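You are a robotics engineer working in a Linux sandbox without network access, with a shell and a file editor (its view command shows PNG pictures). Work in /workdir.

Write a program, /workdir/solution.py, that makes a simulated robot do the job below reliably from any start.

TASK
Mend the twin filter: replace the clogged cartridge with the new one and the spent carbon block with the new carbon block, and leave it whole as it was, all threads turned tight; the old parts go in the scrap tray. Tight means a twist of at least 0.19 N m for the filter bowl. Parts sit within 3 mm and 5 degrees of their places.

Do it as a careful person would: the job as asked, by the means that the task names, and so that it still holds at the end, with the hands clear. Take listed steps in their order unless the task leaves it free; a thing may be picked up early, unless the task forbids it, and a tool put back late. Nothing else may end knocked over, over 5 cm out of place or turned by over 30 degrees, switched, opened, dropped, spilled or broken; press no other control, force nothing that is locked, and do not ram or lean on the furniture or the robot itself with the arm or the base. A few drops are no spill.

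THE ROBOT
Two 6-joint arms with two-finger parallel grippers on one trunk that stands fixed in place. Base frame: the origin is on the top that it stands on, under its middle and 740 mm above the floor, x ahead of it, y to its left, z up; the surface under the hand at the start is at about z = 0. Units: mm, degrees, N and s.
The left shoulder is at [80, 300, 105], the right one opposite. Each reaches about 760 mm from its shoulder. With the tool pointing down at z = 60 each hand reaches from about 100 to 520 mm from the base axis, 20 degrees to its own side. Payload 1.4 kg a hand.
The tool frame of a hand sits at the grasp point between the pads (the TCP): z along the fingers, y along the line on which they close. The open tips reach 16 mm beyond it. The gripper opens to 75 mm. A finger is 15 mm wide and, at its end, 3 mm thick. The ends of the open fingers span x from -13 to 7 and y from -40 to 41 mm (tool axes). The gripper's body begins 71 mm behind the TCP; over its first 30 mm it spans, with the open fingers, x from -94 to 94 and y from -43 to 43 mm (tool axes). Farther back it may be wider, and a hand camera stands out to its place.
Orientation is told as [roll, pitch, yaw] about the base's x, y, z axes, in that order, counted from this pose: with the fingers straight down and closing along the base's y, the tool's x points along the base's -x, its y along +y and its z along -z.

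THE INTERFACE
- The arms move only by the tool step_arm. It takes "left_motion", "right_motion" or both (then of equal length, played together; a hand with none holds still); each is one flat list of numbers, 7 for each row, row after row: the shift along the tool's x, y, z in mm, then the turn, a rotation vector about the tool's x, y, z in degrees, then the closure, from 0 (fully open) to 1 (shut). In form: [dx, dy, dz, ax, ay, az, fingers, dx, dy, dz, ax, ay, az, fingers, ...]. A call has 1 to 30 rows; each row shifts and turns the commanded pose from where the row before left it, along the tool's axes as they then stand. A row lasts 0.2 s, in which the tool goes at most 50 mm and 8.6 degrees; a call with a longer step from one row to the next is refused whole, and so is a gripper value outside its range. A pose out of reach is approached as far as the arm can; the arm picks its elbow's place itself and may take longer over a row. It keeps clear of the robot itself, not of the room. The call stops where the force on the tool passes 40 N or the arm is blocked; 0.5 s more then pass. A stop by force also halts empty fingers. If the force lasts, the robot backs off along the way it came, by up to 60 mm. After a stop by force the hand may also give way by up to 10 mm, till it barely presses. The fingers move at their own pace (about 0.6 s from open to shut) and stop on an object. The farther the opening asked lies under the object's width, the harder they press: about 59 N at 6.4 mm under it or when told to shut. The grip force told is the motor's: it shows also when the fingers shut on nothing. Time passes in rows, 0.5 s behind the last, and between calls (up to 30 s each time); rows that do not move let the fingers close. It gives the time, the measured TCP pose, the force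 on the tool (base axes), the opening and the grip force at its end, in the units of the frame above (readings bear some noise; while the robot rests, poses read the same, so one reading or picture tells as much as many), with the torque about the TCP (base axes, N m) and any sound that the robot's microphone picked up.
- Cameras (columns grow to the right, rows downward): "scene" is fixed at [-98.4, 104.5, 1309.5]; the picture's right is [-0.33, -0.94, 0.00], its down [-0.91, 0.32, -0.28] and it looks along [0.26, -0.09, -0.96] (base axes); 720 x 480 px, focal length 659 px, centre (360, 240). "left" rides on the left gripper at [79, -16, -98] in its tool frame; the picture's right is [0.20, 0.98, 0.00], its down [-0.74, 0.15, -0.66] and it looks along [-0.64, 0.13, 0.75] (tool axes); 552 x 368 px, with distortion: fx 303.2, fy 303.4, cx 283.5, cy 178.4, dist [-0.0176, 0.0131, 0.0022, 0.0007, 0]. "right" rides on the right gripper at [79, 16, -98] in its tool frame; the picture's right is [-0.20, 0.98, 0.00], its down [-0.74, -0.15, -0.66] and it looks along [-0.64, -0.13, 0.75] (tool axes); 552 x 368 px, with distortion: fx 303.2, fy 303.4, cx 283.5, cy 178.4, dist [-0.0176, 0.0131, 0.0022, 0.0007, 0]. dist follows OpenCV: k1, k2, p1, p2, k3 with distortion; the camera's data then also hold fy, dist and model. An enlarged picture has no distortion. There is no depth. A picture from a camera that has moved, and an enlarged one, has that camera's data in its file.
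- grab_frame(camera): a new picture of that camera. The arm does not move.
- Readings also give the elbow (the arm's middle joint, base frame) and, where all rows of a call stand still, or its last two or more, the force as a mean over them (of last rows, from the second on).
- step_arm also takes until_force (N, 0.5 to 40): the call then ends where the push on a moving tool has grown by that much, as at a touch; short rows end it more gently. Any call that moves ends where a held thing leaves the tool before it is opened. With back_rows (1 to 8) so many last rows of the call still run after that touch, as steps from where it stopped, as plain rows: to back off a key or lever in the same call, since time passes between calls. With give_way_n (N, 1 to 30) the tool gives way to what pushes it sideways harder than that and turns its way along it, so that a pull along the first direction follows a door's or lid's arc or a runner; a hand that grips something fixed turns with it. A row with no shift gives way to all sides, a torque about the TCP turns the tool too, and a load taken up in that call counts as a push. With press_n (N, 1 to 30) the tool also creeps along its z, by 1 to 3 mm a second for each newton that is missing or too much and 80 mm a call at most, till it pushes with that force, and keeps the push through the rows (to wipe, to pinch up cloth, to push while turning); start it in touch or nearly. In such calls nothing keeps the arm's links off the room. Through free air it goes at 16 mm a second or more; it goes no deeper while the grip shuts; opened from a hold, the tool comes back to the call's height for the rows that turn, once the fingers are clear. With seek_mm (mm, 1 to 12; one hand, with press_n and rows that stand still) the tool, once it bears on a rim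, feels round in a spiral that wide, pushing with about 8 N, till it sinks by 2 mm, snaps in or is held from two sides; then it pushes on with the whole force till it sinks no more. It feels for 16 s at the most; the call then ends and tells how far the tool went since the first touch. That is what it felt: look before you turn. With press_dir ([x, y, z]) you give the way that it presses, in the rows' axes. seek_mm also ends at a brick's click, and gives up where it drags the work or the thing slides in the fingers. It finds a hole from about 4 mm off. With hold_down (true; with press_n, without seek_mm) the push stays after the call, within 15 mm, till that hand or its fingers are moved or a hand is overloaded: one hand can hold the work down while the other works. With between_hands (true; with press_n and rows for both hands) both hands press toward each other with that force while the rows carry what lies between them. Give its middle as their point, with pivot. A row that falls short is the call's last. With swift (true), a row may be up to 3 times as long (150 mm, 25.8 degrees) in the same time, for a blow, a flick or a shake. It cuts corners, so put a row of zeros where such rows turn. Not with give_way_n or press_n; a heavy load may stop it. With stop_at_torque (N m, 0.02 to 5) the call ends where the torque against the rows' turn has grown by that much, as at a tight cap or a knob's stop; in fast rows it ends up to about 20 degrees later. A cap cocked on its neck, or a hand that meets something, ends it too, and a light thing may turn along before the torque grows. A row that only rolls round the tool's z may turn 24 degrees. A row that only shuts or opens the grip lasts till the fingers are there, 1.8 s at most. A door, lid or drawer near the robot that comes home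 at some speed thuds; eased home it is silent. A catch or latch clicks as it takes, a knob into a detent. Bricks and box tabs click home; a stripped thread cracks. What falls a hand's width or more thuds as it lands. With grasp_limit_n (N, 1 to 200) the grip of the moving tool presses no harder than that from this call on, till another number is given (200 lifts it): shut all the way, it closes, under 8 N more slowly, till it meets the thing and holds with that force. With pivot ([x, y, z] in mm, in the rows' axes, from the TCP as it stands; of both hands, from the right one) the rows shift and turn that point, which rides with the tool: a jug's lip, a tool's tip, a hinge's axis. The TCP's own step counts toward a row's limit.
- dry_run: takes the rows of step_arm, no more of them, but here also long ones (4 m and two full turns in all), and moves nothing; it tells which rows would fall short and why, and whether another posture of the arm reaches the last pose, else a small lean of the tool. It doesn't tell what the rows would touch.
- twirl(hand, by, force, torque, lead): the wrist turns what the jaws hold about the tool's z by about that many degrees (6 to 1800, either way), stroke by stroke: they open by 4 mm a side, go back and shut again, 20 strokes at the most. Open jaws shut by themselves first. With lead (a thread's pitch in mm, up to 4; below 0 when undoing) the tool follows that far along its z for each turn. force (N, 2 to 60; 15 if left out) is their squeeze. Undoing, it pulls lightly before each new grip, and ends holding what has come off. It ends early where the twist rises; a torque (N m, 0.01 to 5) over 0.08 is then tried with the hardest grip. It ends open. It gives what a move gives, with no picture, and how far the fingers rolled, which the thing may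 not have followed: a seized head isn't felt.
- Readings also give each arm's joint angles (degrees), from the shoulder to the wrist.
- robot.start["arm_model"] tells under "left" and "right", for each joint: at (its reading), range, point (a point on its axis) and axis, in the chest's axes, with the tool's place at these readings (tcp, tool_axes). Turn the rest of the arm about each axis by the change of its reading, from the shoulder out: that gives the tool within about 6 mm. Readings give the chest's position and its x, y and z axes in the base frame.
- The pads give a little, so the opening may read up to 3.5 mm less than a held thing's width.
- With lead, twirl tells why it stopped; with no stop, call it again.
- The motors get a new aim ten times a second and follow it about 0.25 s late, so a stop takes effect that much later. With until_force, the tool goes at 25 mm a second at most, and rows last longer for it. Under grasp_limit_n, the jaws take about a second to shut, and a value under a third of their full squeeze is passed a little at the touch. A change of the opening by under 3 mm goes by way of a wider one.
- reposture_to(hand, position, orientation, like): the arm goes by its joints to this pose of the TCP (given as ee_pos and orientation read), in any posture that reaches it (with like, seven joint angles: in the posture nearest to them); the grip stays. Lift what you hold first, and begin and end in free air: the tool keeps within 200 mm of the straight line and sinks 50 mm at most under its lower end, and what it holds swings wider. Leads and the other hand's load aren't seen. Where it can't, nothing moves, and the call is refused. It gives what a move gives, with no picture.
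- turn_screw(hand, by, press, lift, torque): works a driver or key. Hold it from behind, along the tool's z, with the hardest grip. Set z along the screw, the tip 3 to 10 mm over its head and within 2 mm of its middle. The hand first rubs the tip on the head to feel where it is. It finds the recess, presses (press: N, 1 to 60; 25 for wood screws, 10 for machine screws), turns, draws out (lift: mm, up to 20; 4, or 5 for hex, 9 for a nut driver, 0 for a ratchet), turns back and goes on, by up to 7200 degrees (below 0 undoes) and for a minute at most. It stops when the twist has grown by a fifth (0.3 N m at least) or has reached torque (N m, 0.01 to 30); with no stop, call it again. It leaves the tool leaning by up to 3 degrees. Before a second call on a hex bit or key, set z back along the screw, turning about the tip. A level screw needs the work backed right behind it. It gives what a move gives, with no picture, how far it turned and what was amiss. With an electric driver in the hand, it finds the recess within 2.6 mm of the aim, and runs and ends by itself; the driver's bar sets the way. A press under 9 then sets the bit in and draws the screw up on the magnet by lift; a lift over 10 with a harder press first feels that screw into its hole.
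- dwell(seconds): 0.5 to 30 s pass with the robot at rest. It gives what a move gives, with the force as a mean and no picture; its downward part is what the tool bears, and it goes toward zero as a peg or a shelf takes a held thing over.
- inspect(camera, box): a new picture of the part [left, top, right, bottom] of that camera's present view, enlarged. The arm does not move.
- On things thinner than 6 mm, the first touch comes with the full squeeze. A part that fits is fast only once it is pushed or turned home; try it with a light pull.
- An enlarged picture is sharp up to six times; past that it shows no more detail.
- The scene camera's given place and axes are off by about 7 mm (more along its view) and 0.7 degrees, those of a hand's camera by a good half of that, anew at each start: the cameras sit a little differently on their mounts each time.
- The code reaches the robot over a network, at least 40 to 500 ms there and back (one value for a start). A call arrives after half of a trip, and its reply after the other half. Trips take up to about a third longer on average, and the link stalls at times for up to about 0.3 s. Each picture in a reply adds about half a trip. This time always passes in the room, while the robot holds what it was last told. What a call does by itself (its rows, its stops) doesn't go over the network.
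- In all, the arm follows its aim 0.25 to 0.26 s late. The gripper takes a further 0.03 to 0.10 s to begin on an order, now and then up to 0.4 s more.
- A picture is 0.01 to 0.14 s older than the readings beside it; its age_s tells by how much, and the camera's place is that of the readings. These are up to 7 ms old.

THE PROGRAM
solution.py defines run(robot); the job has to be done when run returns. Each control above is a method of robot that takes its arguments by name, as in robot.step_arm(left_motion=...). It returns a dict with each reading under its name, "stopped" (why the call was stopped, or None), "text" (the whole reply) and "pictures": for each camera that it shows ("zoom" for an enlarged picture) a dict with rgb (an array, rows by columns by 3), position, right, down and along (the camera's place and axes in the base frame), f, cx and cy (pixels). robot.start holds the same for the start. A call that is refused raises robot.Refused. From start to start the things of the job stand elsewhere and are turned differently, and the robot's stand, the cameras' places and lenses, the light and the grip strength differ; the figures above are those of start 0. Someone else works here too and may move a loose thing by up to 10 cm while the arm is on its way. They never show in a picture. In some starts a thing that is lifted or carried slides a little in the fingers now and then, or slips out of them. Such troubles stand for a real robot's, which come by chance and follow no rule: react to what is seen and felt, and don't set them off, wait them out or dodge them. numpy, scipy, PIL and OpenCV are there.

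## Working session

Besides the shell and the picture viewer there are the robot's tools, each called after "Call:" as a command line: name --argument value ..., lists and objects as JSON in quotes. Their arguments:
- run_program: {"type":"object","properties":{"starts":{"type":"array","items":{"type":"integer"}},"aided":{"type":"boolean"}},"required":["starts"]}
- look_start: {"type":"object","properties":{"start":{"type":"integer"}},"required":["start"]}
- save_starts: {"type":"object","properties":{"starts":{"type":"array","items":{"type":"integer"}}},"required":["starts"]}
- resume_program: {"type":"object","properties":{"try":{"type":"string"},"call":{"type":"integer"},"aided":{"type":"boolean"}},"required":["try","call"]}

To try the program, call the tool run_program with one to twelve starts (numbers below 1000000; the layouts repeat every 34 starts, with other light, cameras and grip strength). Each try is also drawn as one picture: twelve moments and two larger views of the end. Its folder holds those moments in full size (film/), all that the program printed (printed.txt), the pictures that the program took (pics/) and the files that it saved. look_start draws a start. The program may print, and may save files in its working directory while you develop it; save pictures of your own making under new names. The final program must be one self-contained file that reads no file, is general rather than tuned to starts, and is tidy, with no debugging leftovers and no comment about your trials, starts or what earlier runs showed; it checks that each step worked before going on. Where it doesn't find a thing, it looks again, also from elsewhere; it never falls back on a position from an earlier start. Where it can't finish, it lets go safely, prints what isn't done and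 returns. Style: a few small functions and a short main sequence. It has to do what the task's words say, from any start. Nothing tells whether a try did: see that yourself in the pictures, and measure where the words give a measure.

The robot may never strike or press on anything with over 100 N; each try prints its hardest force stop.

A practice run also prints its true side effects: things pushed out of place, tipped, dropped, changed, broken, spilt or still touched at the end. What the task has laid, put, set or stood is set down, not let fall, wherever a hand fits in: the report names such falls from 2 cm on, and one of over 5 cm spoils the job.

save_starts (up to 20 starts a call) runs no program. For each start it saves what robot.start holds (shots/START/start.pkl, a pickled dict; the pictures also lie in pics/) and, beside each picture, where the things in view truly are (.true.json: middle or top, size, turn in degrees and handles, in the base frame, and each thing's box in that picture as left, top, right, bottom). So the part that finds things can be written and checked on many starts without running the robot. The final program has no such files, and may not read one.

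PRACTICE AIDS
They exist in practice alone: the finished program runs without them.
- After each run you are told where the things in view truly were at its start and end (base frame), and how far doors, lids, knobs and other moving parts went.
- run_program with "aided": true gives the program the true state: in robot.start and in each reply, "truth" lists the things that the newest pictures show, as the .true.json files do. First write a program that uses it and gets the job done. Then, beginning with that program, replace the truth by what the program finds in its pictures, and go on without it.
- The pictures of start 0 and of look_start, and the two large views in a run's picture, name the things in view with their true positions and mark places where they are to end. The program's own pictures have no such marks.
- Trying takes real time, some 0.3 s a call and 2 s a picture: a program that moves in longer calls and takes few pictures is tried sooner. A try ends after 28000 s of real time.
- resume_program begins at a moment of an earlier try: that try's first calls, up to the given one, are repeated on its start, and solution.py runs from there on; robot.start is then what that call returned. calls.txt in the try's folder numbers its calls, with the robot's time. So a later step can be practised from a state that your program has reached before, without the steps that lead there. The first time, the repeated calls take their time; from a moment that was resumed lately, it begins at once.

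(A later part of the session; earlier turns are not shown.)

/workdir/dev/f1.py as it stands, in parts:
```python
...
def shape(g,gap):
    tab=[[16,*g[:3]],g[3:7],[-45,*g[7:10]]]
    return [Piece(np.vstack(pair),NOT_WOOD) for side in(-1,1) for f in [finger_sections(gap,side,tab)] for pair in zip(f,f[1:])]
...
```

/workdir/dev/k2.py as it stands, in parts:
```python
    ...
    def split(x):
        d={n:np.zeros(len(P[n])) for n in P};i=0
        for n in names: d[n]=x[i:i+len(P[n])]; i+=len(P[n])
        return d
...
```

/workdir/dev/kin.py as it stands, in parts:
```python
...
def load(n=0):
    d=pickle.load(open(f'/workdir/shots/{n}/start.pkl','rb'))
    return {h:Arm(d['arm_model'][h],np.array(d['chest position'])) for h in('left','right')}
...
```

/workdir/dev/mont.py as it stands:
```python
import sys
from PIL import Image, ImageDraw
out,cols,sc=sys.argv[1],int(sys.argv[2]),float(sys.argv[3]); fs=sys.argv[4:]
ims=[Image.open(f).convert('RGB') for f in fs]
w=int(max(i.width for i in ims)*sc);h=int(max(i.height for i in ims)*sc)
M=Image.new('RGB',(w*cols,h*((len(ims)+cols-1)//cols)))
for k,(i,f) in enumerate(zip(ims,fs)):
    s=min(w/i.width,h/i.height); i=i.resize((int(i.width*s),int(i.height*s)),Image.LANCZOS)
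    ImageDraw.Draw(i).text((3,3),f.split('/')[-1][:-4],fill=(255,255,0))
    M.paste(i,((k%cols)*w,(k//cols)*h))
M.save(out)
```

Call:
run_program --starts '[0,1,6]' --aided true

```text
start 0: the program ran to its end; ended at 638 s after 304 calls; force stops 0; side effects: none; picture: runs/016_start0/film.png
truly, at the start (base frame, mm): new cartridge middle [203.0, -111.0, 46.0], turned 134.0 degrees; new carbon block middle [190.0, -32.0, 46.0], turned -96.0 degrees; filter bowl middle [310.0, 122.0, 80.0], turned -90.0 degrees; filter bowl middle [310.0, 18.0, 80.0], turned -90.0 degrees; clogged cartridge middle [310.0, 122.0, 74.0], turned -90.0 degrees; spent carbon block middle [310.0, 18.0, 74.0], turned -90.0 degrees; scrap top [288.0, -263.0, 4.0], turned -86.0 degrees; scrap tray middle [288.0, -263.0, 15.0], turned -86.0 degrees; cross screwdriver middle [435.0, 490.0, 15.0], turned -90.0 degrees; twin filter leaflet middle [565.0, -76.0, 133.0], turned -108.0 degrees; bare marble slab middle [300.0, 550.0, 16.0], turned -90.0 degrees; finished plate stand middle [620.0, 610.0, 64.0], turned -90.0 degrees
truly, at the end (base frame, mm): new cartridge middle [310.0, 122.0, 74.0], turned 48.0 degrees; new carbon block middle [310.0, 18.0, 74.0], turned -140.0 degrees; filter bowl middle [310.0, 122.0, 80.0], turned 149.0 degrees; filter bowl middle [310.0, 18.0, 80.0], turned 142.0 degrees; clogged cartridge middle [284.0, -225.0, 50.0], turned -71.0 degrees; spent carbon block middle [292.0, -300.0, 50.0], turned -142.0 degrees; scrap top [288.0, -263.0, 4.0], turned -86.0 degrees; scrap tray middle [288.0, -263.0, 15.0], turned -86.0 degrees; cross screwdriver middle [435.0, 490.0, 15.0], turned -90.0 degrees; bare marble slab middle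 [300.0, 550.0, 16.0], turned -90.0 degrees; twin filter leaflet middle [565.0, -76.0, 133.0], turned -108.0 degrees; finished plate stand middle [620.0, 610.0, 64.0], turned -90.0 degrees
3.0 tilt 4
 276   551 lowered [-1.1  1.4  4.4] [0.2, -0.1, 5.5] | T new car [  0. -52.  28.] yaw -96.0 tilt 0 | T filter  [  0. -51.  39.] yaw -123.0 tilt 4
 276   551 strokes [-50. 100.]
 277   555 revolved -99.27 [-5.2  2.7 -5. ] [-0.5, 1.0, 2.5] [-0.03, 0.12, 0.1] | T new car [ -1. -54.  29.] yaw -140.0 tilt 3 | T filter  [ -4. -57.  39.] yaw 138.0 tilt 3
 279   561 revolved 149.28 [-1.1 -2.9  1.5] [-0.1, 0.6, 1.0] [0.01, 0.04, 0.03] | T new car [  0. -52.  28.] yaw -140.0 tilt 0 | T filter  [  0. -52.  35.] yaw 142.0 tilt 0
 280   562 squeeze 55.70 34.00 [-1.0, -0.2, 0.1]
 281   567 revolved -149.17 [-2.7 -1.   1.5] [-2.5, 4.8, 0.6] [-0.75, -0.24, 0.06] | T new car [  0. -52.  28.] yaw -140.0 tilt 0 | T filter  [  0. -52.  33.] yaw -7.0 tilt 0
 283   573 revolved 149.54 [-1.9 -3.5  0.2] [1.7, -1.6, 0.7] [0.0, 0.0, -0.01] | T new car [  0. -52.  28.] yaw -140.0 tilt 0 | T filter  [  0. -52.  33.] yaw -7.0 tilt 0
 284   575 squeeze 55.50 34.40 [1.6, -2.0, 1.5]
 285   580 revolved -149.57 [-1.8 -1.  -0.7] [-1.3, 0.6, -0.2] [-0.42, -0.37, 0.06] | T new car [  0. -52.  28.] yaw -140.0 tilt 0 | T filter  [  0. -52.  32.] yaw -157.0 tilt 0
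 287   586 revolved 149.20 [-0.8 -3.9 -0.5] [0.7, 1.6, 0.4] [-0.04, 0.0, -0.02] | T new car [  0. -52.  28.] yaw -140.0 tilt 0 | T filter  [  0. -52.  32.] yaw -157.0 tilt 0
 288   588 squeeze 54.90 34.20 [-2.3, 2.1, 0.3]
 289   592 revolved -149.35 [-2.5 -1.  -1.2] [-0.7, 0.4, -0.5] [0.19, 0.17, 0.07] | T new car [  0. -52.  28.] yaw -140.0 tilt 0 | T filter  [  0. -52.  31.] yaw 54.0 tilt 0
 291   599 revolved 149.08 [-1.6 -4.  -0.7] [0.1, 1.2, -0.2] [0.0, 0.03, -0.01] | T new car [  0. -52.  28.] yaw -140.0 tilt 0 | T filter  [  0. -52.  31.] yaw 53.0 tilt 0
 292   600 squeeze 55.70 34.90 [-2.5, 1.9, 0.5]
 294   610 revolved -149.32 [-2.6 -1.  -1.9] [-1.6, 1.3, -0.1] [0.19, 0.03, 0.03] | T new car [  0. -52.  28.] yaw -140.0 tilt 0 | T filter  [  0. -52.  30.] yaw -96.0 tilt 0
 296   616 revolved 149.26 [-1.  -3.6 -1. ] [2.5, -2.6, 1.2] [0.04, 0.05, -0.05] | T new car [  0. -52.  28.] yaw -140.0 tilt 0 | T filter  [  0. -52.  30.] yaw -96.0 tilt 0
 297   618 squeeze 55.50 35.00 [0.2, -0.6, 1.2]
 299   627 left stopped stopped in row 5 (left hand): the torque grew by the amount asked; the commanded pose is n [0.2, -1.2, -0.4] [0.09, 0.03, 0.09]
 299   627 revolved -127.11 [0. 0. 0.] [0.2, -1.2, -0.4] [0.09, 0.03, 0.09] | T new car [  0. -52.  28.] yaw -140.0 tilt 0 | T filter  [  0. -52.  29.] yaw 142.0 tilt 0
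END cpu 10

start 1: the program ran to its end; ended at 259 s after 159 calls; force stops 0; side effects: wf sediment is still touched; picture: runs/016_start1/film.png
truly, at the start (base frame, mm): new cartridge middle [392.0, 7.0, 46.0], turned -159.0 degrees; new carbon block middle [111.0, -155.0, 46.0], turned -122.0 degrees; filter bowl middle [260.0, 72.0, 80.0], turned -90.0 degrees; filter bowl middle [260.0, -32.0, 80.0], turned -90.0 degrees; clogged cartridge middle [260.0, 72.0, 74.0], turned -90.0 degrees; spent carbon block middle [260.0, -32.0, 74.0], turned -90.0 degrees; scrap top [329.0, -244.0, 4.0], turned 72.0 degrees; scrap tray middle [329.0, -244.0, 15.0], turned 72.0 degrees; cross screwdriver middle [385.0, 440.0, 15.0], turned -90.0 degrees; bare marble slab middle [250.0, 500.0, 16.0], turned -90.0 degrees; twin filter leaflet middle [564.0, -24.0, 133.0], turned -94.0 degrees; finished plate stand middle [570.0, 560.0, 64.0], turned -90.0 degrees
truly, at the end (base frame, mm): new cartridge middle [358.0, 334.0, 225.0], turned -108.0 degrees; new carbon block middle [111.0, -155.0, 46.0], turned -122.0 degrees; filter bowl middle [141.0, 44.0, 51.0], turned -136.0 degrees; filter bowl middle [260.0, -32.0, 80.0], turned -90.0 degrees; clogged cartridge middle [342.0, -211.0, 50.0], turned -72.0 degrees; spent carbon block middle [260.0, -32.0, 74.0], turned -90.0 degrees; scrap top [329.0, -244.0, 4.0], turned 72.0 degrees; scrap tray middle [329.0, -244.0, 15.0], turned 72.0 degrees; cross screwdriver middle [385.0, 440.0, 15.0], turned -90.0 degrees; bare marble slab middle [250.0, 500.0, 16.0], turned -90.0 degrees; finished plate stand middle [570.0, 560.0, 64.0], turned -90.0 degrees; twin filter leaflet middle [564.0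, -24.0, 133.0], turned -94.0 degrees
 stopped in row 6 (left hand): the force on the tool changed by as much as was asked; the c [-0.4, 0.6, 0.8] [0.04, 0.04, -0.02]
 126   216 lowered [-2.4  1.9 12.9] [-0.4, 0.6, 0.8] | T new car [-3. 62. 48.] yaw 149.0 tilt 2
 127   218 left stopped stopped in row 4 (left hand): the force on the tool changed by as much as was asked; the c [-0.4, 0.2, 2.2] [0.03, 0.01, -0.04]
 127   218 lowered [-2.2  2.4 12.9] [-0.4, 0.2, 2.2] | T new car [-3. 63. 48.] yaw 149.0 tilt 2
 133   224 held new cartridge 0.43 51.80 [ 0.2 -0.2 -0.4  0.1  0.2 -0. ] #49
 135   226 stage 26 [ 0.5 -0.  25.4] | T new car [ 0. 61. 60.] yaw 150.0 tilt 3
 136   228 left stopped stopped in row 6 (left hand): the force on the tool changed by as much as was asked; the c [-1.4, 0.1, -0.5] [-0.01, -0.03, 0.03]
 136   228 lowered [-1.2  2.9 12.5] [-1.4, 0.1, -0.5] | T new car [-2. 63. 48.] yaw 150.0 tilt 2
 137   230 left stopped stopped in row 4 (left hand): the force on the tool changed by as much as was asked; the c [-0.1, -0.2, 0.7] [0.03, 0.01, 0.03]
 137   230 lowered [-2.1  2.8 12.4] [-0.1, -0.2, 0.7] | T new car [-3. 63. 48.] yaw 150.0 tilt 2
 143   236 held new cartridge 0.40 48.50 [-0.1  0.1  0.1 -0.  -0.  -0. ] #50
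 144   238 stage 26 [ 0.5  1.  26.3] | T new car [ 0. 61. 61.] yaw 150.0 tilt 2
 145   240 left stopped stopped in row 6 (left hand): the force on the tool changed by as much as was asked; the c [0.3, 0.2, -0.8] [0.01, 0.02, -0.01]
 145   240 lowered [-0.5  1.9 12.6] [0.3, 0.2, -0.8] | T new car [-1. 62. 48.] yaw 150.0 tilt 2
 146   241 left stopped stopped in row 4 (left hand): the force on the tool changed by as much as was asked; the c [-1.6, 1.4, -0.6] [0.03, 0.05, 0.0]
 146   241 lowered [-2.   3.3 14.1] [-1.6, 1.4, -0.6] | T new car [-3. 64. 49.] yaw 150.0 tilt 3
 152   247 held new cartridge 0.43 51.60 [-0.1  0.   0.1 -0.1 -0.  -0. ] #51
 153   249 stage 26 [ 0.7  0.3 25.6] | T new car [ 0. 61. 60.] yaw 150.0 tilt 2
 154   250 left stopped stopped in row 6 (left hand): the force on the tool changed by as much as was asked; the c [0.0, 1.0, 0.7] [0.05, 0.01, -0.01]
 154   250 lowered [-1.2  1.9 12.3] [0.0, 1.0, 0.7] | T new car [-1. 62. 48.] yaw 150.0 tilt 3
 155   252 left stopped stopped in row 4 (left hand): the force on the tool changed by as much as was asked; the c [0.9, -0.7, 0.4] [-0.01, 0.02, 0.03]
 155   252 lowered [-2.1  2.7 13.2] [0.9, -0.7, 0.4] | T new car [-3. 64. 48.] yaw 150.0 tilt 3
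Not done: the new cartridge does not go onto its socket
END cpu 7

start 6: the program ran to its end; ended at 272 s after 175 calls; force stops 0; side effects: wf sediment is still touched; picture: runs/016_start6/film.png
truly, at the start (base frame, mm): new cartridge middle [246.0, -15.0, 46.0], turned 90.0 degrees; new carbon block middle [119.0, -162.0, 46.0], turned 16.0 degrees; filter bowl middle [360.0, 122.0, 80.0], turned -90.0 degrees; filter bowl middle [360.0, 18.0, 80.0], turned -90.0 degrees; clogged cartridge middle [360.0, 122.0, 74.0], turned -90.0 degrees; spent carbon block middle [360.0, 18.0, 74.0], turned -90.0 degrees; scrap top [395.0, -255.0, 4.0], turned -42.0 degrees; scrap tray middle [395.0, -255.0, 15.0], turned -42.0 degrees; cross screwdriver middle [485.0, 490.0, 15.0], turned -90.0 degrees; bare marble slab middle [350.0, 550.0, 16.0], turned -90.0 degrees; twin filter leaflet middle [592.0, 87.0, 133.0], turned -91.0 degrees; finished plate stand middle [670.0, 610.0, 64.0], turned -90.0 degrees
truly, at the end (base frame, mm): new cartridge middle [356.0, 335.0, 232.0], turned 154.0 degrees; new carbon block middle [119.0, -162.0, 46.0], turned 16.0 degrees; filter bowl middle [240.0, 123.0, 51.0], turned -127.0 degrees; filter bowl middle [360.0, 18.0, 80.0], turned -90.0 degrees; clogged cartridge middle [417.0, -291.0, 50.0], turned -88.0 degrees; spent carbon block middle [360.0, 18.0, 74.0], turned -90.0 degrees; scrap top [395.0, -255.0, 4.0], turned -42.0 degrees; scrap tray middle [395.0, -255.0, 15.0], turned -42.0 degrees; bare marble slab middle [350.0, 550.0, 16.0], turned -90.0 degrees; twin filter leaflet middle [592.0, 87.0, 133.0], turned -91.0 degrees; cutlery beaker middle [15.0, 525.0, 43.0], turned -92.0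 degrees
2.7  5.9 -6.9 -4.2  4.3  0.5] #43
 107   183 fit scrap tray 0.96 95.44 [-5.5  2.1  2.4] #44
 109   186 stage 20 [-0.  -0.3 20. ] | T clogged [  55. -364.   27.] yaw -88.0 tilt 6
 110   188 lowered [-1.7 -1.  -0.6] [0.5, 0.4, 0.1] | T clogged [  53. -365.    6.] yaw -88.0 tilt 6
 112   191 plan new cartridge left 13.50 14 0.00
 118   201 fit new cartridge 0.82 104.62 [-0.5  0.9  0.9] #45
 123   208 squeeze 40.50 60.20 [-0.3, 0.2, -0.9]
 129   216 held new cartridge 0.34 40.63 [ 1.4 -2.5 -6.5  1.6  1.6 -0.1] #46
 133   220 stage 26 [ 1.  -0.1 27.5] | T new car [ 1. 60. 61.] yaw 60.0 tilt 2
 134   222 left stopped stopped in row 6 (left hand): the force on the tool changed by as much as was asked; the c [1.3, -1.0, 0.0] [0.06, 0.04, 0.03]
 134   222 lowered [ 0.6  0.6 14.5] [1.3, -1.0, 0.0] | T new car [ 1. 60. 48.] yaw 60.0 tilt 2
 135   223 lowered [ 1.8  0.4 13.5] [-1.7, 1.3, 9.3] | T new car [ 0. 61. 48.] yaw 60.0 tilt 3
 141   229 held new cartridge 0.40 46.90 [ 0.6 -0.6 -1.5  0.5  0.5 -0. ] #47
 145   233 stage 26 [ 1.4  0.2 27.5] | T new car [ 1. 62. 63.] yaw 60.0 tilt 3
 146   236 left stopped stopped in row 7 (left hand): the force on the tool changed by as much as was asked; the c [-0.6, -1.1, -0.4] [0.03, 0.03, -0.01]
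 146   236 lowered [-1.   0.4 12.8] [-0.6, -1.1, -0.4] | T new car [-1. 63. 48.] yaw 60.0 tilt 3
 147   237 lowered [-0.4  0.7 12.1] [-0.4, 0.5, 8.3] | T new car [-1. 63. 48.] yaw 60.0 tilt 3
 153   243 held new cartridge 0.40 47.32 [ 0.2 -0.  -0.2  0.   0.   0. ] #48
 157   247 stage 26 [ 1.6  0.5 26.3] | T new car [ 1. 62. 61.] yaw 60.0 tilt 3
 158   249 left stopped stopped in row 7 (left hand): the force on the tool changed by as much as was asked; the c [1.9, -1.0, 0.3] [0.02, 0.01, 0.01]
 158   249 lowered [-2.2  1.3 12.6] [1.9, -1.0, 0.3] | T new car [-2. 63. 48.] yaw 60.0 tilt 3
 159   251 lowered [-1.6  1.  11.3] [-0.4, 0.5, 11.0] | T new car [-2. 63. 48.] yaw 60.0 tilt 3
 165   257 held new cartridge 0.40 46.91 [-0.1  0.2  0.2 -0.  -0.   0. ] #49
 169   262 stage 26 [-0.4  0.3 25.9] | T new car [ 0. 62. 61.] yaw 60.0 tilt 3
 170   264 left stopped stopped in row 6 (left hand): the force on the tool changed by as much as was asked; the c [-0.5, 0.1, -0.5] [0.0, 0.02, 0.01]
 170   264 lowered [-0.6  1.1 13.3] [-0.5, 0.1, -0.5] | T new car [-1. 62. 48.] yaw 60.0 tilt 3
 171   265 lowered [-0.1 -0.5 11.9] [0.6, 1.1, 11.1] | T new car [-1. 62. 48.] yaw 60.0 tilt 4
Not done: the new cartridge does not go onto its socket
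END cpu 7
```

```bash
cd /workdir && grep -v "learn" runs/016_start0/printed.txt | sed 's/| T clogged \[ 0. 52. 28.\] yaw -90.0 tilt 0//; s/| T spent c \[  0. -52.  28.\] yaw -90.0 tilt 0//; s/stopped stopped in row \([0-9]*\) ([a-z]* hand): \(.\{18\}\)[^[]*/STOP \1 \2 /' | cut -c1-190 | sed -n '4,140p'
```

```text
  12    15 filter 0.37 [328.  68.   0.] [0. 0. 0.]
  27    35 left errors [-0.3 -0.   0.1  4.1  0.7  1.8 -0.  32.4  0.  -2.5  0.5 -0.1 -0.3  1.6  1.9 -0.5  0.   0.3 -0.6]
  56    75 right errors [  0.2   1.2   0.4   1.    2.   -1.4   0.  -11.1  -1.4  10.1  -0.4  -0.4   1.   -2.    3.    0.1   0.2  -0.3   0. ]
  57    80 spot scrap tray 0.78 [ -19.7 -334.2    0. ]
  57    80 fit scrap tray 0.51 19.40 [ 0.3 -6.3  0.4] #35
  57    80 fit scrap tray 1.00 93.00 [-1.4 -0.   2.9] #36
  57    80 fit scrap tray 0.98 97.99 [ 0.1 -2.4  2.3] #37
  57    80 spot new cartridge 0.91 [-105.5 -179.2    0. ]
  57    80 fit new cartridge 0.56 42.92 [-0.2 -1.5  0.8] #38
  57    80 fit new cartridge 0.53 36.10 [-2.2 -1.1 -0. ] #39
  57    80 fit new cartridge 0.75 66.41 [-1.3 -1.5  1.5] #40
  57    80 spot new carbon block 0.75 [-122.4  -99.4    0. ]
  57    80 fit new carbon block 0.88 49.48 [ 0.6 -1.6 -0.6] #41
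  57    80 fit new carbon block 0.82 54.18 [ 5.2 -6.2 -0.4] #42
  57    80 fit new carbon block 0.85 43.40 [ 1.  -1.3 -0.7] #43
  57    80 parking [-123.    27.    -1.4] 75.00 232.72
  57    80 plan sediment bowl left 14.50 14 0.00
  57    80 strokes [-100.  100.]
  63    94 revolved -100.53 [-1.1  1.4 -0.3] [1.4, -0.9, 0.1] [0.01, -0.05, 0.0] | T filter  [ 0. 52. 29.] yaw -90.0 tilt 0 
  64    96 squeeze 55.50 58.70 [0.4, -0.1, 0.1]
  65   102 revolved 199.08 [-0.9  1.2  1.1] [-1.2, -0.1, -1.2] [0.19, -0.03, -0.06] | T filter  [ 0. 52. 30.] yaw 109.0 tilt 0 
  67   109 revolved -199.19 [-1.3  1.  -0.5] [-1.2, 0.1, -0.6] [-0.04, 0.02, -0.01] | T filter  [ 0. 52. 30.] yaw 109.0 tilt 0 
  68   111 squeeze 55.50 59.30 [-3.1, 1.4, 0.7]
  69   117 revolved 199.38 [-1.1  0.8  1.1] [2.4, -0.6, 0.8] [0.51, 0.76, -0.09] | T filter  [ 0. 52. 32.] yaw -52.0 tilt 0 
  71   124 revolved -199.48 [-1.1  1.2 -0.3] [-1.3, 1.1, -0.8] [-0.01, 0.0, 0.04] | T filter  [ 0. 52. 32.] yaw -52.0 tilt 0 
  72   126 squeeze 55.30 59.30 [0.1, -0.3, 0.0]
  73   132 revolved 199.36 [0.2 1.5 1.1] [-0.1, -0.4, -1.2] [0.24, 0.53, -0.09] | T filter  [ 0. 52. 34.] yaw 147.0 tilt 0 
  75   140 revolved -199.66 [-0.7  1.  -1. ] [-2.2, 0.0, -1.2] [-0.02, 0.0, 0.03] | T filter  [ 0. 52. 34.] yaw 147.0 tilt 0 
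  76   141 squeeze 54.90 59.00 [1.3, -0.4, 1.2]
  77   148 revolved 199.67 [0.  0.9 0.1] [-0.7, 2.1, -1.4] [-0.05, 0.0, -0.01] | T filter  [ 0. 52. 36.] yaw -14.0 tilt 0 
  78   149 pull 12.92 [-0.4, 1.1, -1.9] | T filter  [ 2. 51. 47.] yaw -14.0 tilt 0 
  79   153 revolved -99.64 [0.3 0.3 2. ] [-0.8, 1.6, -1.8] [-0.06, -0.02, -0.04] | T filter  [ 1. 53. 46.] yaw -114.0 tilt 0 
  80   155 parking [-123.    27.    -1.4] 75.00 232.72
  85   161 held sediment bowl 0.71 94.30 [ 2.1  0.   0.   0.3 -3.6  0.1] #44
  88   165 stage 20 [-0.  -0.5 19.6] | T filter  [-122.   26.   19.] yaw -137.0 tilt 3
  89   167 lowered [ 1.  -1.3  2.2] [-1.8, -0.5, 5.7] | T filter  [-121.   25.    2.] yaw -137.0 tilt 3
  91   171 plan clogged cartridge right 14.50 14 0.00
 100   189 squeeze 40.90 58.90 [-0.2, 0.0, 0.3]
 106   198 held clogged cartridge 0.72 48.20 [ 1.7  5.6 -8.6 -1.5  2.1  0.3] #45
 106   198 fit scrap tray 0.74 64.79 [-2.9  5.2  0.1] #46
 108   202 stage 20 [-0.7 -0.2 19.5] | T clogged [ -29. -296.   27.] yaw -71.0 tilt 2
 109   203 lowered [ 2.   1.  -1.3] [-1.6, 0.0, -0.6] | T clogged [ -27. -296.    6.] yaw -71.0 tilt 3
 111   206 plan new cartridge left 14.06 14 0.00
 117   218 fit new cartridge 0.80 86.47 [-1.6 -0.6  2. ] #47
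 122   227 squeeze 40.70 59.50 [-0.5, -1.2, 0.6]
 128   235 held new cartridge 0.39 48.63 [ 0.8 -3.4 -0.8 -1.8 -0.3 -0.1] #48
 131   239 stage 26 [ 0.6 -0.2 25.6] | T new car [ 2. 53. 52.] yaw 96.0 tilt 1
 132   241 lowered [-1.9 -2.2  1.3] [1.5, -0.2, 4.3] | T new car [ 0. 52. 28.] yaw 96.0 tilt 1
 134   244 plan sediment bowl left 14.50 14 0.00
 139   251 fit sediment bowl 0.61 79.65 [-0.3  0.4 -2.8] #49
 142   258 squeeze 54.90 58.40 [-1.1, 0.1, 0.8]
 148   265 held sediment bowl 0.71 96.28 [ 0.1  0.   1.5 -3.1 -1.9  0. ] #50
 150   268 stage 92 [ 0.2  0.2 92.4] | T new car [ 0. 52. 28.] yaw 96.0 tilt 0 | T filter  [  2.  51. 127.] yaw -160.0 tilt 4
 152   271 stage 72 [ 0.4 -0.2 72.1] | T new car [ 0. 52. 28.] yaw 96.0 tilt 0 | T filter  [  1.  50. 106.] yaw -160.0 tilt 4
 153   276 left STOP 16 the force on the t [-0.3, -0.3, -0.5] [0.03, -0.03, 0.0]
 153   276 lowered [-0.   0.2  4.4] [-0.3, -0.3, -0.5] | T new car [ 0. 52. 28.] yaw 96.0 tilt 0 | T filter  [ 1. 51. 39.] yaw -160.0 tilt 4
 154   277 lowered [0.8 0.2 4.4] [1.0, -0.8, 6.7] | T new car [ 0. 52. 28.] yaw 96.0 tilt 0 | T filter  [ 1. 51. 39.] yaw -160.0 tilt 4
 154   277 strokes [-50. 100.]
 155   280 revolved -64.62 [-3.1  1.3 -4.8] [-0.1, -0.9, 4.7] [0.03, 0.12, 0.1] | T new car [ 0. 51. 29.] yaw 47.0 tilt 2 | T filter  [-2. 47. 38.] yaw 136.0 tilt 3
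 157   286 revolved 149.18 [-1.1 -1.8  0.6] [1.4, -1.4, 0.6] [-0.01, 0.01, -0.05] | T new car [ 0. 52. 28.] yaw 48.0 tilt 0 | T filter  [ 0. 52. 35.] yaw 149.0 tilt 0
 158   288 squeeze 54.90 34.60 [-0.7, -0.2, 0.8]
 159   292 revolved -149.15 [-1.1 -1.2 -0.2] [0.0, -0.9, 1.0] [-0.04, 0.02, 0.09] | T new car [ 0. 52. 28.] yaw 48.0 tilt 0 | T filter  [ 0. 52. 33.] yaw 0.0 tilt 0
 161   298 revolved 149.02 [-0.6 -2.1 -0.1] [0.5, -0.1, -0.8] [0.0, 0.04, 0.0] | T new car [ 0. 52. 28.] yaw 48.0 tilt 0 | T filter  [ 0. 52. 33.] yaw 0.0 tilt 0
 162   300 squeeze 55.70 34.80 [-1.0, 0.8, -0.6]
 163   305 revolved -149.33 [-1.8 -1.1 -0.2] [-0.1, 0.4, 0.9] [-0.1, 0.14, 0.02] | T new car [ 0. 52. 28.] yaw 48.0 tilt 0 | T filter  [ 0. 52. 32.] yaw -150.0 tilt 0
 165   311 revolved 148.97 [-0.4 -2.3 -0.3] [2.2, -0.5, 0.0] [0.02, 0.0, -0.05] | T new car [ 0. 52. 28.] yaw 48.0 tilt 0 | T filter  [ 0. 52. 32.] yaw -150.0 tilt 0
 166   312 squeeze 55.50 34.50 [-0.3, -0.8, -0.6]
 167   317 revolved -149.17 [-1.1 -1.  -1.2] [0.6, 0.3, 0.4] [0.09, 0.24, 0.07] | T new car [ 0. 52. 28.] yaw 48.0 tilt 0 | T filter  [ 0. 52. 31.] yaw 62.0 tilt 0
 169   323 revolved 148.84 [-0.1 -3.2 -0.6] [-0.8, 1.3, -1.6] [-0.08, -0.03, -0.03] | T new car [ 0. 52. 28.] yaw 48.0 tilt 0 | T filter  [ 0. 52. 31.] yaw 62.0 tilt 0
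 170   325 squeeze 55.50 34.70 [1.8, -2.0, 1.0]
 172   334 revolved -149.17 [-1.3 -1.4 -1. ] [1.8, -0.9, 0.4] [0.23, 0.21, 0.08] | T new car [ 0. 52. 28.] yaw 48.0 tilt 0 | T filter  [ 0. 52. 30.] yaw -88.0 tilt 0
 174   340 revolved 149.40 [-0.4 -1.2 -0.2] [-0.4, -0.5, -0.4] [-0.01, 0.0, -0.01] | T new car [ 0. 52. 28.] yaw 48.0 tilt 0 | T filter  [ 0. 52. 30.] yaw -88.0 tilt 0
 175   342 squeeze 55.70 34.20 [-0.1, -1.5, 0.7]
 177   352 left STOP 6 the torque grew by [-1.0, 1.0, 0.1] [-0.08, -0.02, -0.06]
 177   352 revolved -132.89 [0. 0. 0.] [-1.0, 1.0, 0.1] [-0.08, -0.02, -0.06] | T new car [ 0. 52. 28.] yaw 48.0 tilt 0 | T filter  [ 0. 52. 29.] yaw 149.0 tilt 0
 179   355 parking [-123.1   19.    -1.5] 74.96 239.77
 179   355 plan carbon bowl left 14.50 14 0.00
 179   355 strokes [-100.  100.]
 185   370 revolved -100.03 [-0.7 -0.7 -0. ] [-0.7, 0.5, -0.2] [-0.03, -0.03, 0.03] | T filter  [  0. -52.  29.] yaw -90.0 tilt 0 
 186   372 squeeze 55.10 58.80 [-1.2, 0.6, 0.3]
 187   378 revolved 199.19 [1.1 2.2 1.7] [-3.2, 3.6, -3.7] [-0.41, -0.21, -0.05] | T filter  [  0. -52.  30.] yaw 109.0 tilt 0 
 189   385 revolved -199.97 [-0.5 -0.8 -0.5] [-1.3, 2.3, -1.0] [-0.03, 0.02, 0.09] | T filter  [  0. -52.  30.] yaw 109.0 tilt 0 
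 190   387 squeeze 54.70 58.60 [-0.3, -0.4, 0.0]
 191   393 revolved 199.48 [0.2 1.6 1.2] [-2.6, 0.6, -1.2] [-0.04, -0.12, -0.03] | T filter  [  0. -52.  32.] yaw -52.0 tilt 0 
 193   401 revolved -199.49 [-0.4 -0.8 -0.2] [-0.9, 0.3, -0.9] [-0.01, 0.01, 0.06] | T filter  [  0. -52.  32.] yaw -52.0 tilt 0 
 194   402 squeeze 54.70 58.80 [-1.0, 1.1, -0.9]
 195   409 revolved 199.60 [0.  0.8 1.4] [0.4, 0.4, -0.6] [-0.29, -0.24, 0.0] | T filter  [  0. -52.  34.] yaw 148.0 tilt 0 
 197   416 revolved -199.79 [ 0.1  0.1 -0.4] [-0.7, -0.2, -0.6] [-0.02, 0.03, 0.02] | T filter  [  0. -52.  34.] yaw 148.0 tilt 0 
 198   418 squeeze 55.10 59.20 [-0.3, -0.4, -0.5]
 199   424 revolved 199.62 [1.1 1.2 1. ] [-2.8, 1.6, -0.6] [-0.04, 0.08, 0.0] | T filter  [  1. -52.  36.] yaw -12.0 tilt 0 
 200   426 pull 13.52 [1.2, -1.4, -0.6] | T filter  [  1. -53.  48.] yaw -12.0 tilt 0 
 201   429 revolved -99.32 [1.6 0.5 3.1] [-0.4, -0.2, -1.3] [0.04, 0.01, 0.02] | T filter  [  2. -52.  45.] yaw -111.0 tilt 1 | T spent c [  0. -52.  28.] yaw -91.0 tilt 0
 202   431 parking [-123.1   19.    -1.5] 74.96 239.77
 207   437 held carbon bowl 0.69 89.08 [ 4.3 -0.   1.   0.1 -3.6  0. ] #51
 208   439 stage 20 [ 0.1  0.7 20.5] | T filter  [-122.   19.   20.] yaw -124.0 tilt 3
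 209   441 left STOP 5 the force on the t [-0.5, -0.1, -0.1] [0.01, -0.04, 0.0]
 209   441 lowered [ 0.8 -1.3  2.2] [-0.5, -0.1, -0.1] | T filter  [-121.   18.    1.] yaw -124.0 tilt 2
 211   444 plan spent carbon block right 11.17 14 50.00
 219   462 squeeze 40.10 58.00 [-2.4, -1.7, 0.8]
 225   471 held spent carbon block 0.24 18.20 [-1.6  4.5 -6.5  1.   0.4  0. ] #52
 225   471 fit scrap tray 0.66 67.09 [ 3.6  1.7 -2.5] #53
 226   473 stage 20 [-1.2 -0.1 20.1] | T spent c [ -18. -370.   21.] yaw -142.0 tilt 0
 227   475 right STOP 5 the force on the t [-1.0, 0.6, -0.2] [-0.05, -0.03, 0.01]
 227   475 lowered [-1.4 -0.6  3. ] [-1.0, 0.6, -0.2] | T spent c [ -18. -370.    4.] yaw -142.0 tilt 0
 228   476 lowered [-0.8  0.7  3. ] [-0.4, -0.5, 7.6] | T spent c [ -18. -370.    4.] yaw -142.0 tilt 0
 230   480 plan new carbon block left 14.50 14 0.00
 236   491 fit new carbon block 0.70 65.41 [ 1.6 -4.3  1.1] #54
 241   499 squeeze 40.70 58.70 [-0.4, 0.5, -0.9]
 247   507 held new carbon block 0.62 49.37 [ 0.8 -1.5  1.  -0.1  0.1 -0. ] #55
 249   510 stage 26 [-0.7  0.1 26.3] | T new car [ -2. -48.  53.] yaw -96.0 tilt 0
 250   512 lowered [ 1.9 -3.2  1.4] [0.3, -1.3, 0.5] | T new car [  0. -51.  28.] yaw -96.0 tilt 1
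 252   515 plan carbon bowl left 14.50 14 0.00
 257   521 fit carbon bowl 0.59 77.88 [ 0.8 -0.9 -3. ] #56
 260   528 squeeze 55.10 59.10 [0.2, -0.7, -0.5]
 266   535 held carbon bowl 0.74 101.14 [-0.1  0.3  1.7 -3.4 -1.9  0. ] #57
 270   540 stage 92 [ 1.  -0.8 91.3] | T new car [  0. -52.  28.] yaw -96.0 tilt 0 | T filter  [  3. -54. 125.] yaw -123.0 tilt 4
 274   545 stage 72 [ 0.3 -0.4 73.7] | T new car [  0. -52.  28.] yaw -96.0 tilt 0 | T filter  [  2. -53. 107.] yaw -123.0 tilt 4
 275   550 left STOP 16 the force on the t [-0.4, 1.0, -0.5] [0.01, 0.02, 0.03]
 275   550 lowered [-1.6  1.5  5.3] [-0.4, 1.0, -0.5] | T new car [  0. -52.  28.] yaw -96.0 tilt 0 | T filter  [  0. -51.  39.] yaw -123.0 tilt 4
 276   551 lowered [-1.1  1.4  4.4] [0.2, -0.1, 5.5] | T new car [  0. -52.  28.] yaw -96.0 tilt 0 | T filter  [  0. -51.  39.] yaw -123.0 tilt 4
 276   551 strokes [-50. 100.]
 277   555 revolved -99.27 [-5.2  2.7 -5. ] [-0.5, 1.0, 2.5] [-0.03, 0.12, 0.1] | T new car [ -1. -54.  29.] yaw -140.0 tilt 3 | T filter  [ -4. -57.  39.] yaw 138.0 tilt 3
 279   561 revolved 149.28 [-1.1 -2.9  1.5] [-0.1, 0.6, 1.0] [0.01, 0.04, 0.03] | T new car [  0. -52.  28.] yaw -140.0 tilt 0 | T filter  [  0. -52.  35.] yaw 142.0 tilt 0
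 280   562 squeeze 55.70 34.00 [-1.0, -0.2, 0.1]
 281   567 revolved -149.17 [-2.7 -1.   1.5] [-2.5, 4.8, 0.6] [-0.75, -0.24, 0.06] | T new car [  0. -52.  28.] yaw -140.0 tilt 0 | T filter  [  0. -52.  33.] yaw -7.0 tilt 0
 283   573 revolved 149.54 [-1.9 -3.5  0.2] [1.7, -1.6, 0.7] [0.0, 0.0, -0.01] | T new car [  0. -52.  28.] yaw -140.0 tilt 0 | T filter  [  0. -52.  33.] yaw -7.0 tilt 0
 284   575 squeeze 55.50 34.40 [1.6, -2.0, 1.5]
 285   580 revolved -149.57 [-1.8 -1.  -0.7] [-1.3, 0.6, -0.2] [-0.42, -0.37, 0.06] | T new car [  0. -52.  28.] yaw -140.0 tilt 0 | T filter  [  0. -52.  32.] yaw -157.0 tilt 0
 287   586 revolved 149.20 [-0.8 -3.9 -0.5] [0.7, 1.6, 0.4] [-0.04, 0.0, -0.02] | T new car [  0. -52.  28.] yaw -140.0 tilt 0 | T filter  [  0. -52.  32.] yaw -157.0 tilt 0
 288   588 squeeze 54.90 34.20 [-2.3, 2.1, 0.3]
 289   592 revolved -149.35 [-2.5 -1.  -1.2] [-0.7, 0.4, -0.5] [0.19, 0.17, 0.07] | T new car [  0. -52.  28.] yaw -140.0 tilt 0 | T filter  [  0. -52.  31.] yaw 54.0 tilt 0
 291   599 revolved 149.08 [-1.6 -4.  -0.7] [0.1, 1.2, -0.2] [0.0, 0.03, -0.01] | T new car [  0. -52.  28.] yaw -140.0 tilt 0 | T filter  [  0. -52.  31.] yaw 53.0 tilt 0
 292   600 squeeze 55.70 34.90 [-2.5, 1.9, 0.5]
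 294   610 revolved -149.32 [-2.6 -1.  -1.9] [-1.6, 1.3, -0.1] [0.19, 0.03, 0.03] | T new car [  0. -52.  28.] yaw -140.0 tilt 0 | T filter  [  0. -52.  30.] yaw -96.0 tilt 0
 296   616 revolved 149.26 [-1.  -3.6 -1. ] [2.5, -2.6, 1.2] [0.04, 0.05, -0.05] | T new car [  0. -52.  28.] yaw -140.0 tilt 0 | T filter  [  0. -52.  30.] yaw -96.0 tilt 0
 297   618 squeeze 55.50 35.00 [0.2, -0.6, 1.2]
 299   627 left STOP 5 the torque grew by [0.2, -1.2, -0.4] [0.09, 0.03, 0.09]
```

View /workdir/runs/016_start0/film.png

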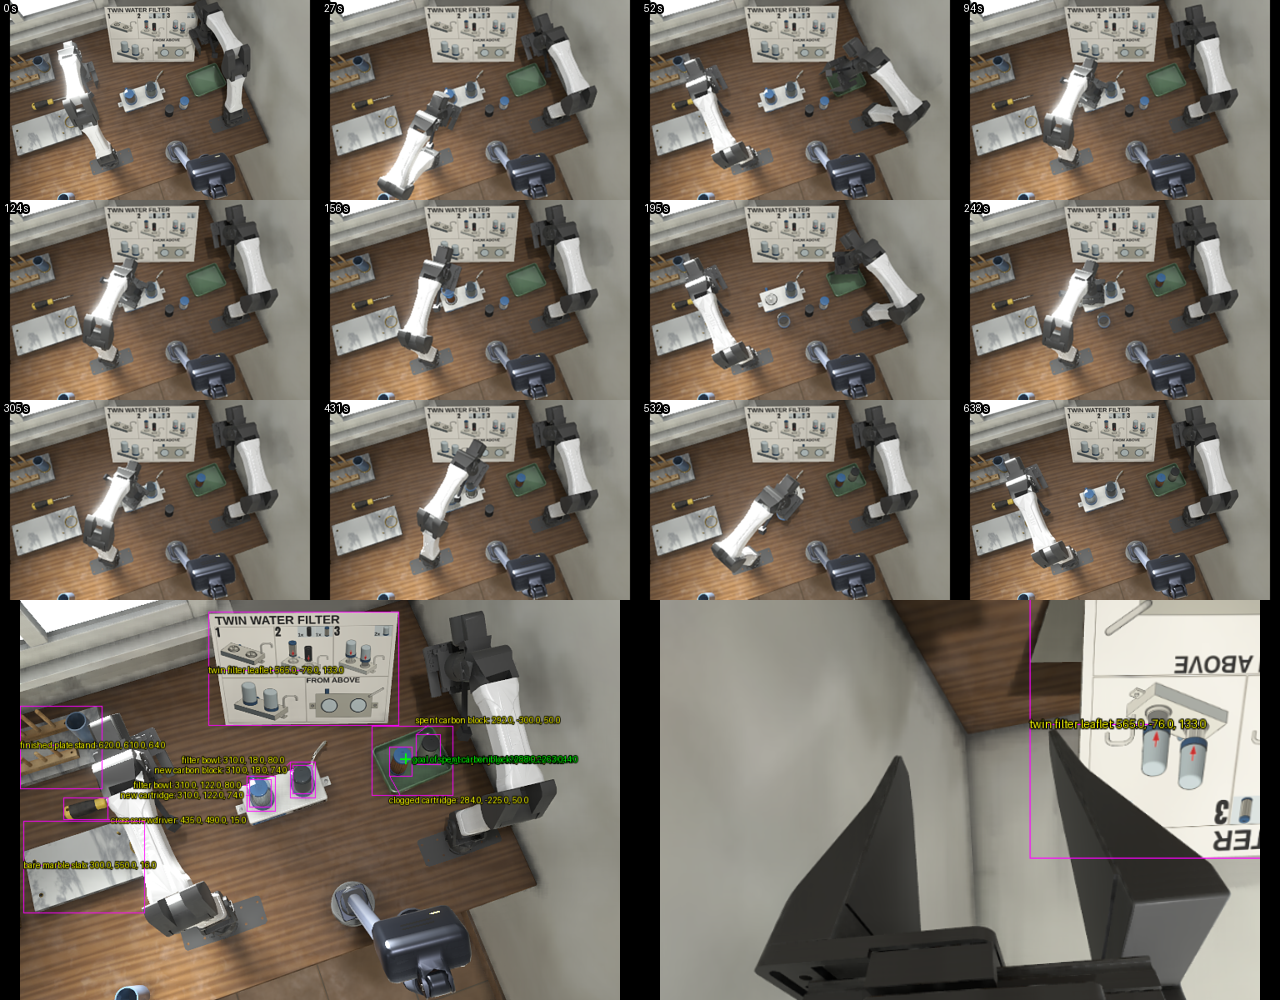

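```bash
cd /workdir && python dev/mont.py m0.png 3 0.85 runs/016_start0/v0{44,45,48,50,52,55}.jpg runs/016_start6/v0{45,46}.jpg runs/016_start1/v049.jpg
```

```text
(no output)
```

View /workdir/m0.png

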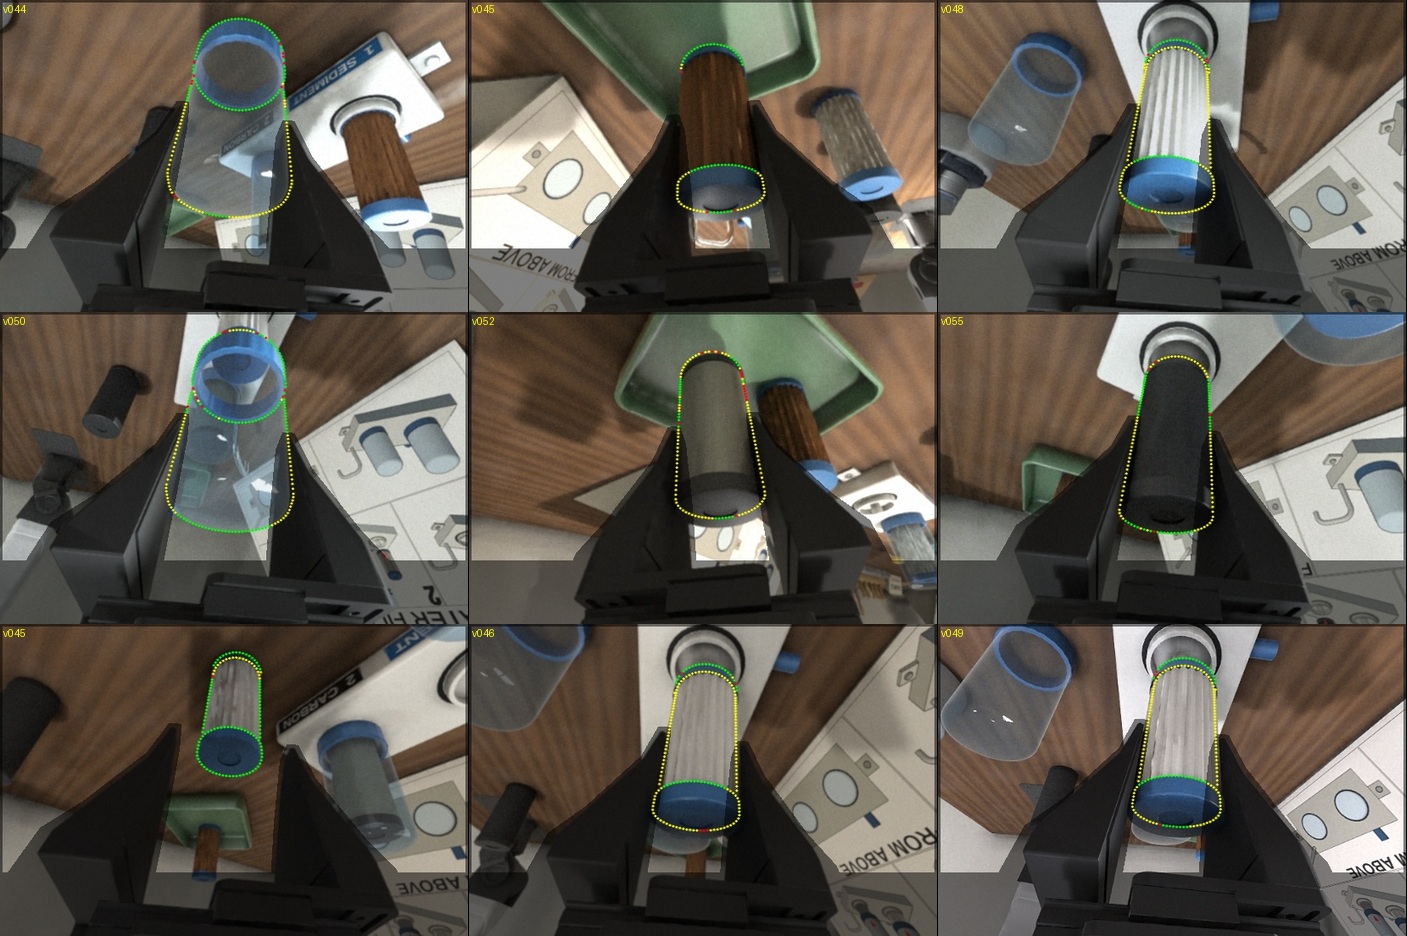

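```bash
cd /workdir && cat > dev/pic.py <<'E'
import pickle,sys,cv2,numpy as np
# pic.py out run:call:x0,y0,x1,y1 ...
ims=[];L={}
for a in sys.argv[3:]:
    d,c,*box=a.split(':')
    if d not in L: L[d]=pickle.load(open(f'runs/{d}/log.pkl','rb'))[1]
    im=list(L[d][int(c)-1][2]['pictures'].values())[0]['rgb']
    if box: x0,y0,x1,y1=map(int,box[0].split(',')); im=im[y0:y1,x0:x1]
    im=(255*(im/255.)**.7).astype('u1'); H=int(sys.argv[2]); ims.append(cv2.resize(im,(im.shape[1]*H//im.shape[0],H),interpolation=cv2.INTER_CUBIC))
cv2.imwrite(sys.argv[1],np.hstack(ims)[...,::-1])
E
python dev/pic.py m0.png 800 016_start6:118:215,15,335,190 016_start0:236:215,15,335,190 016_start0:139:205,0,345,200; python dev/pic.py m1.png 800 016_start0:128:210,20,350,270 016_start0:247:210,20,350,270 016_start0:85:190,10,360,270
```

```text
(no output)
```

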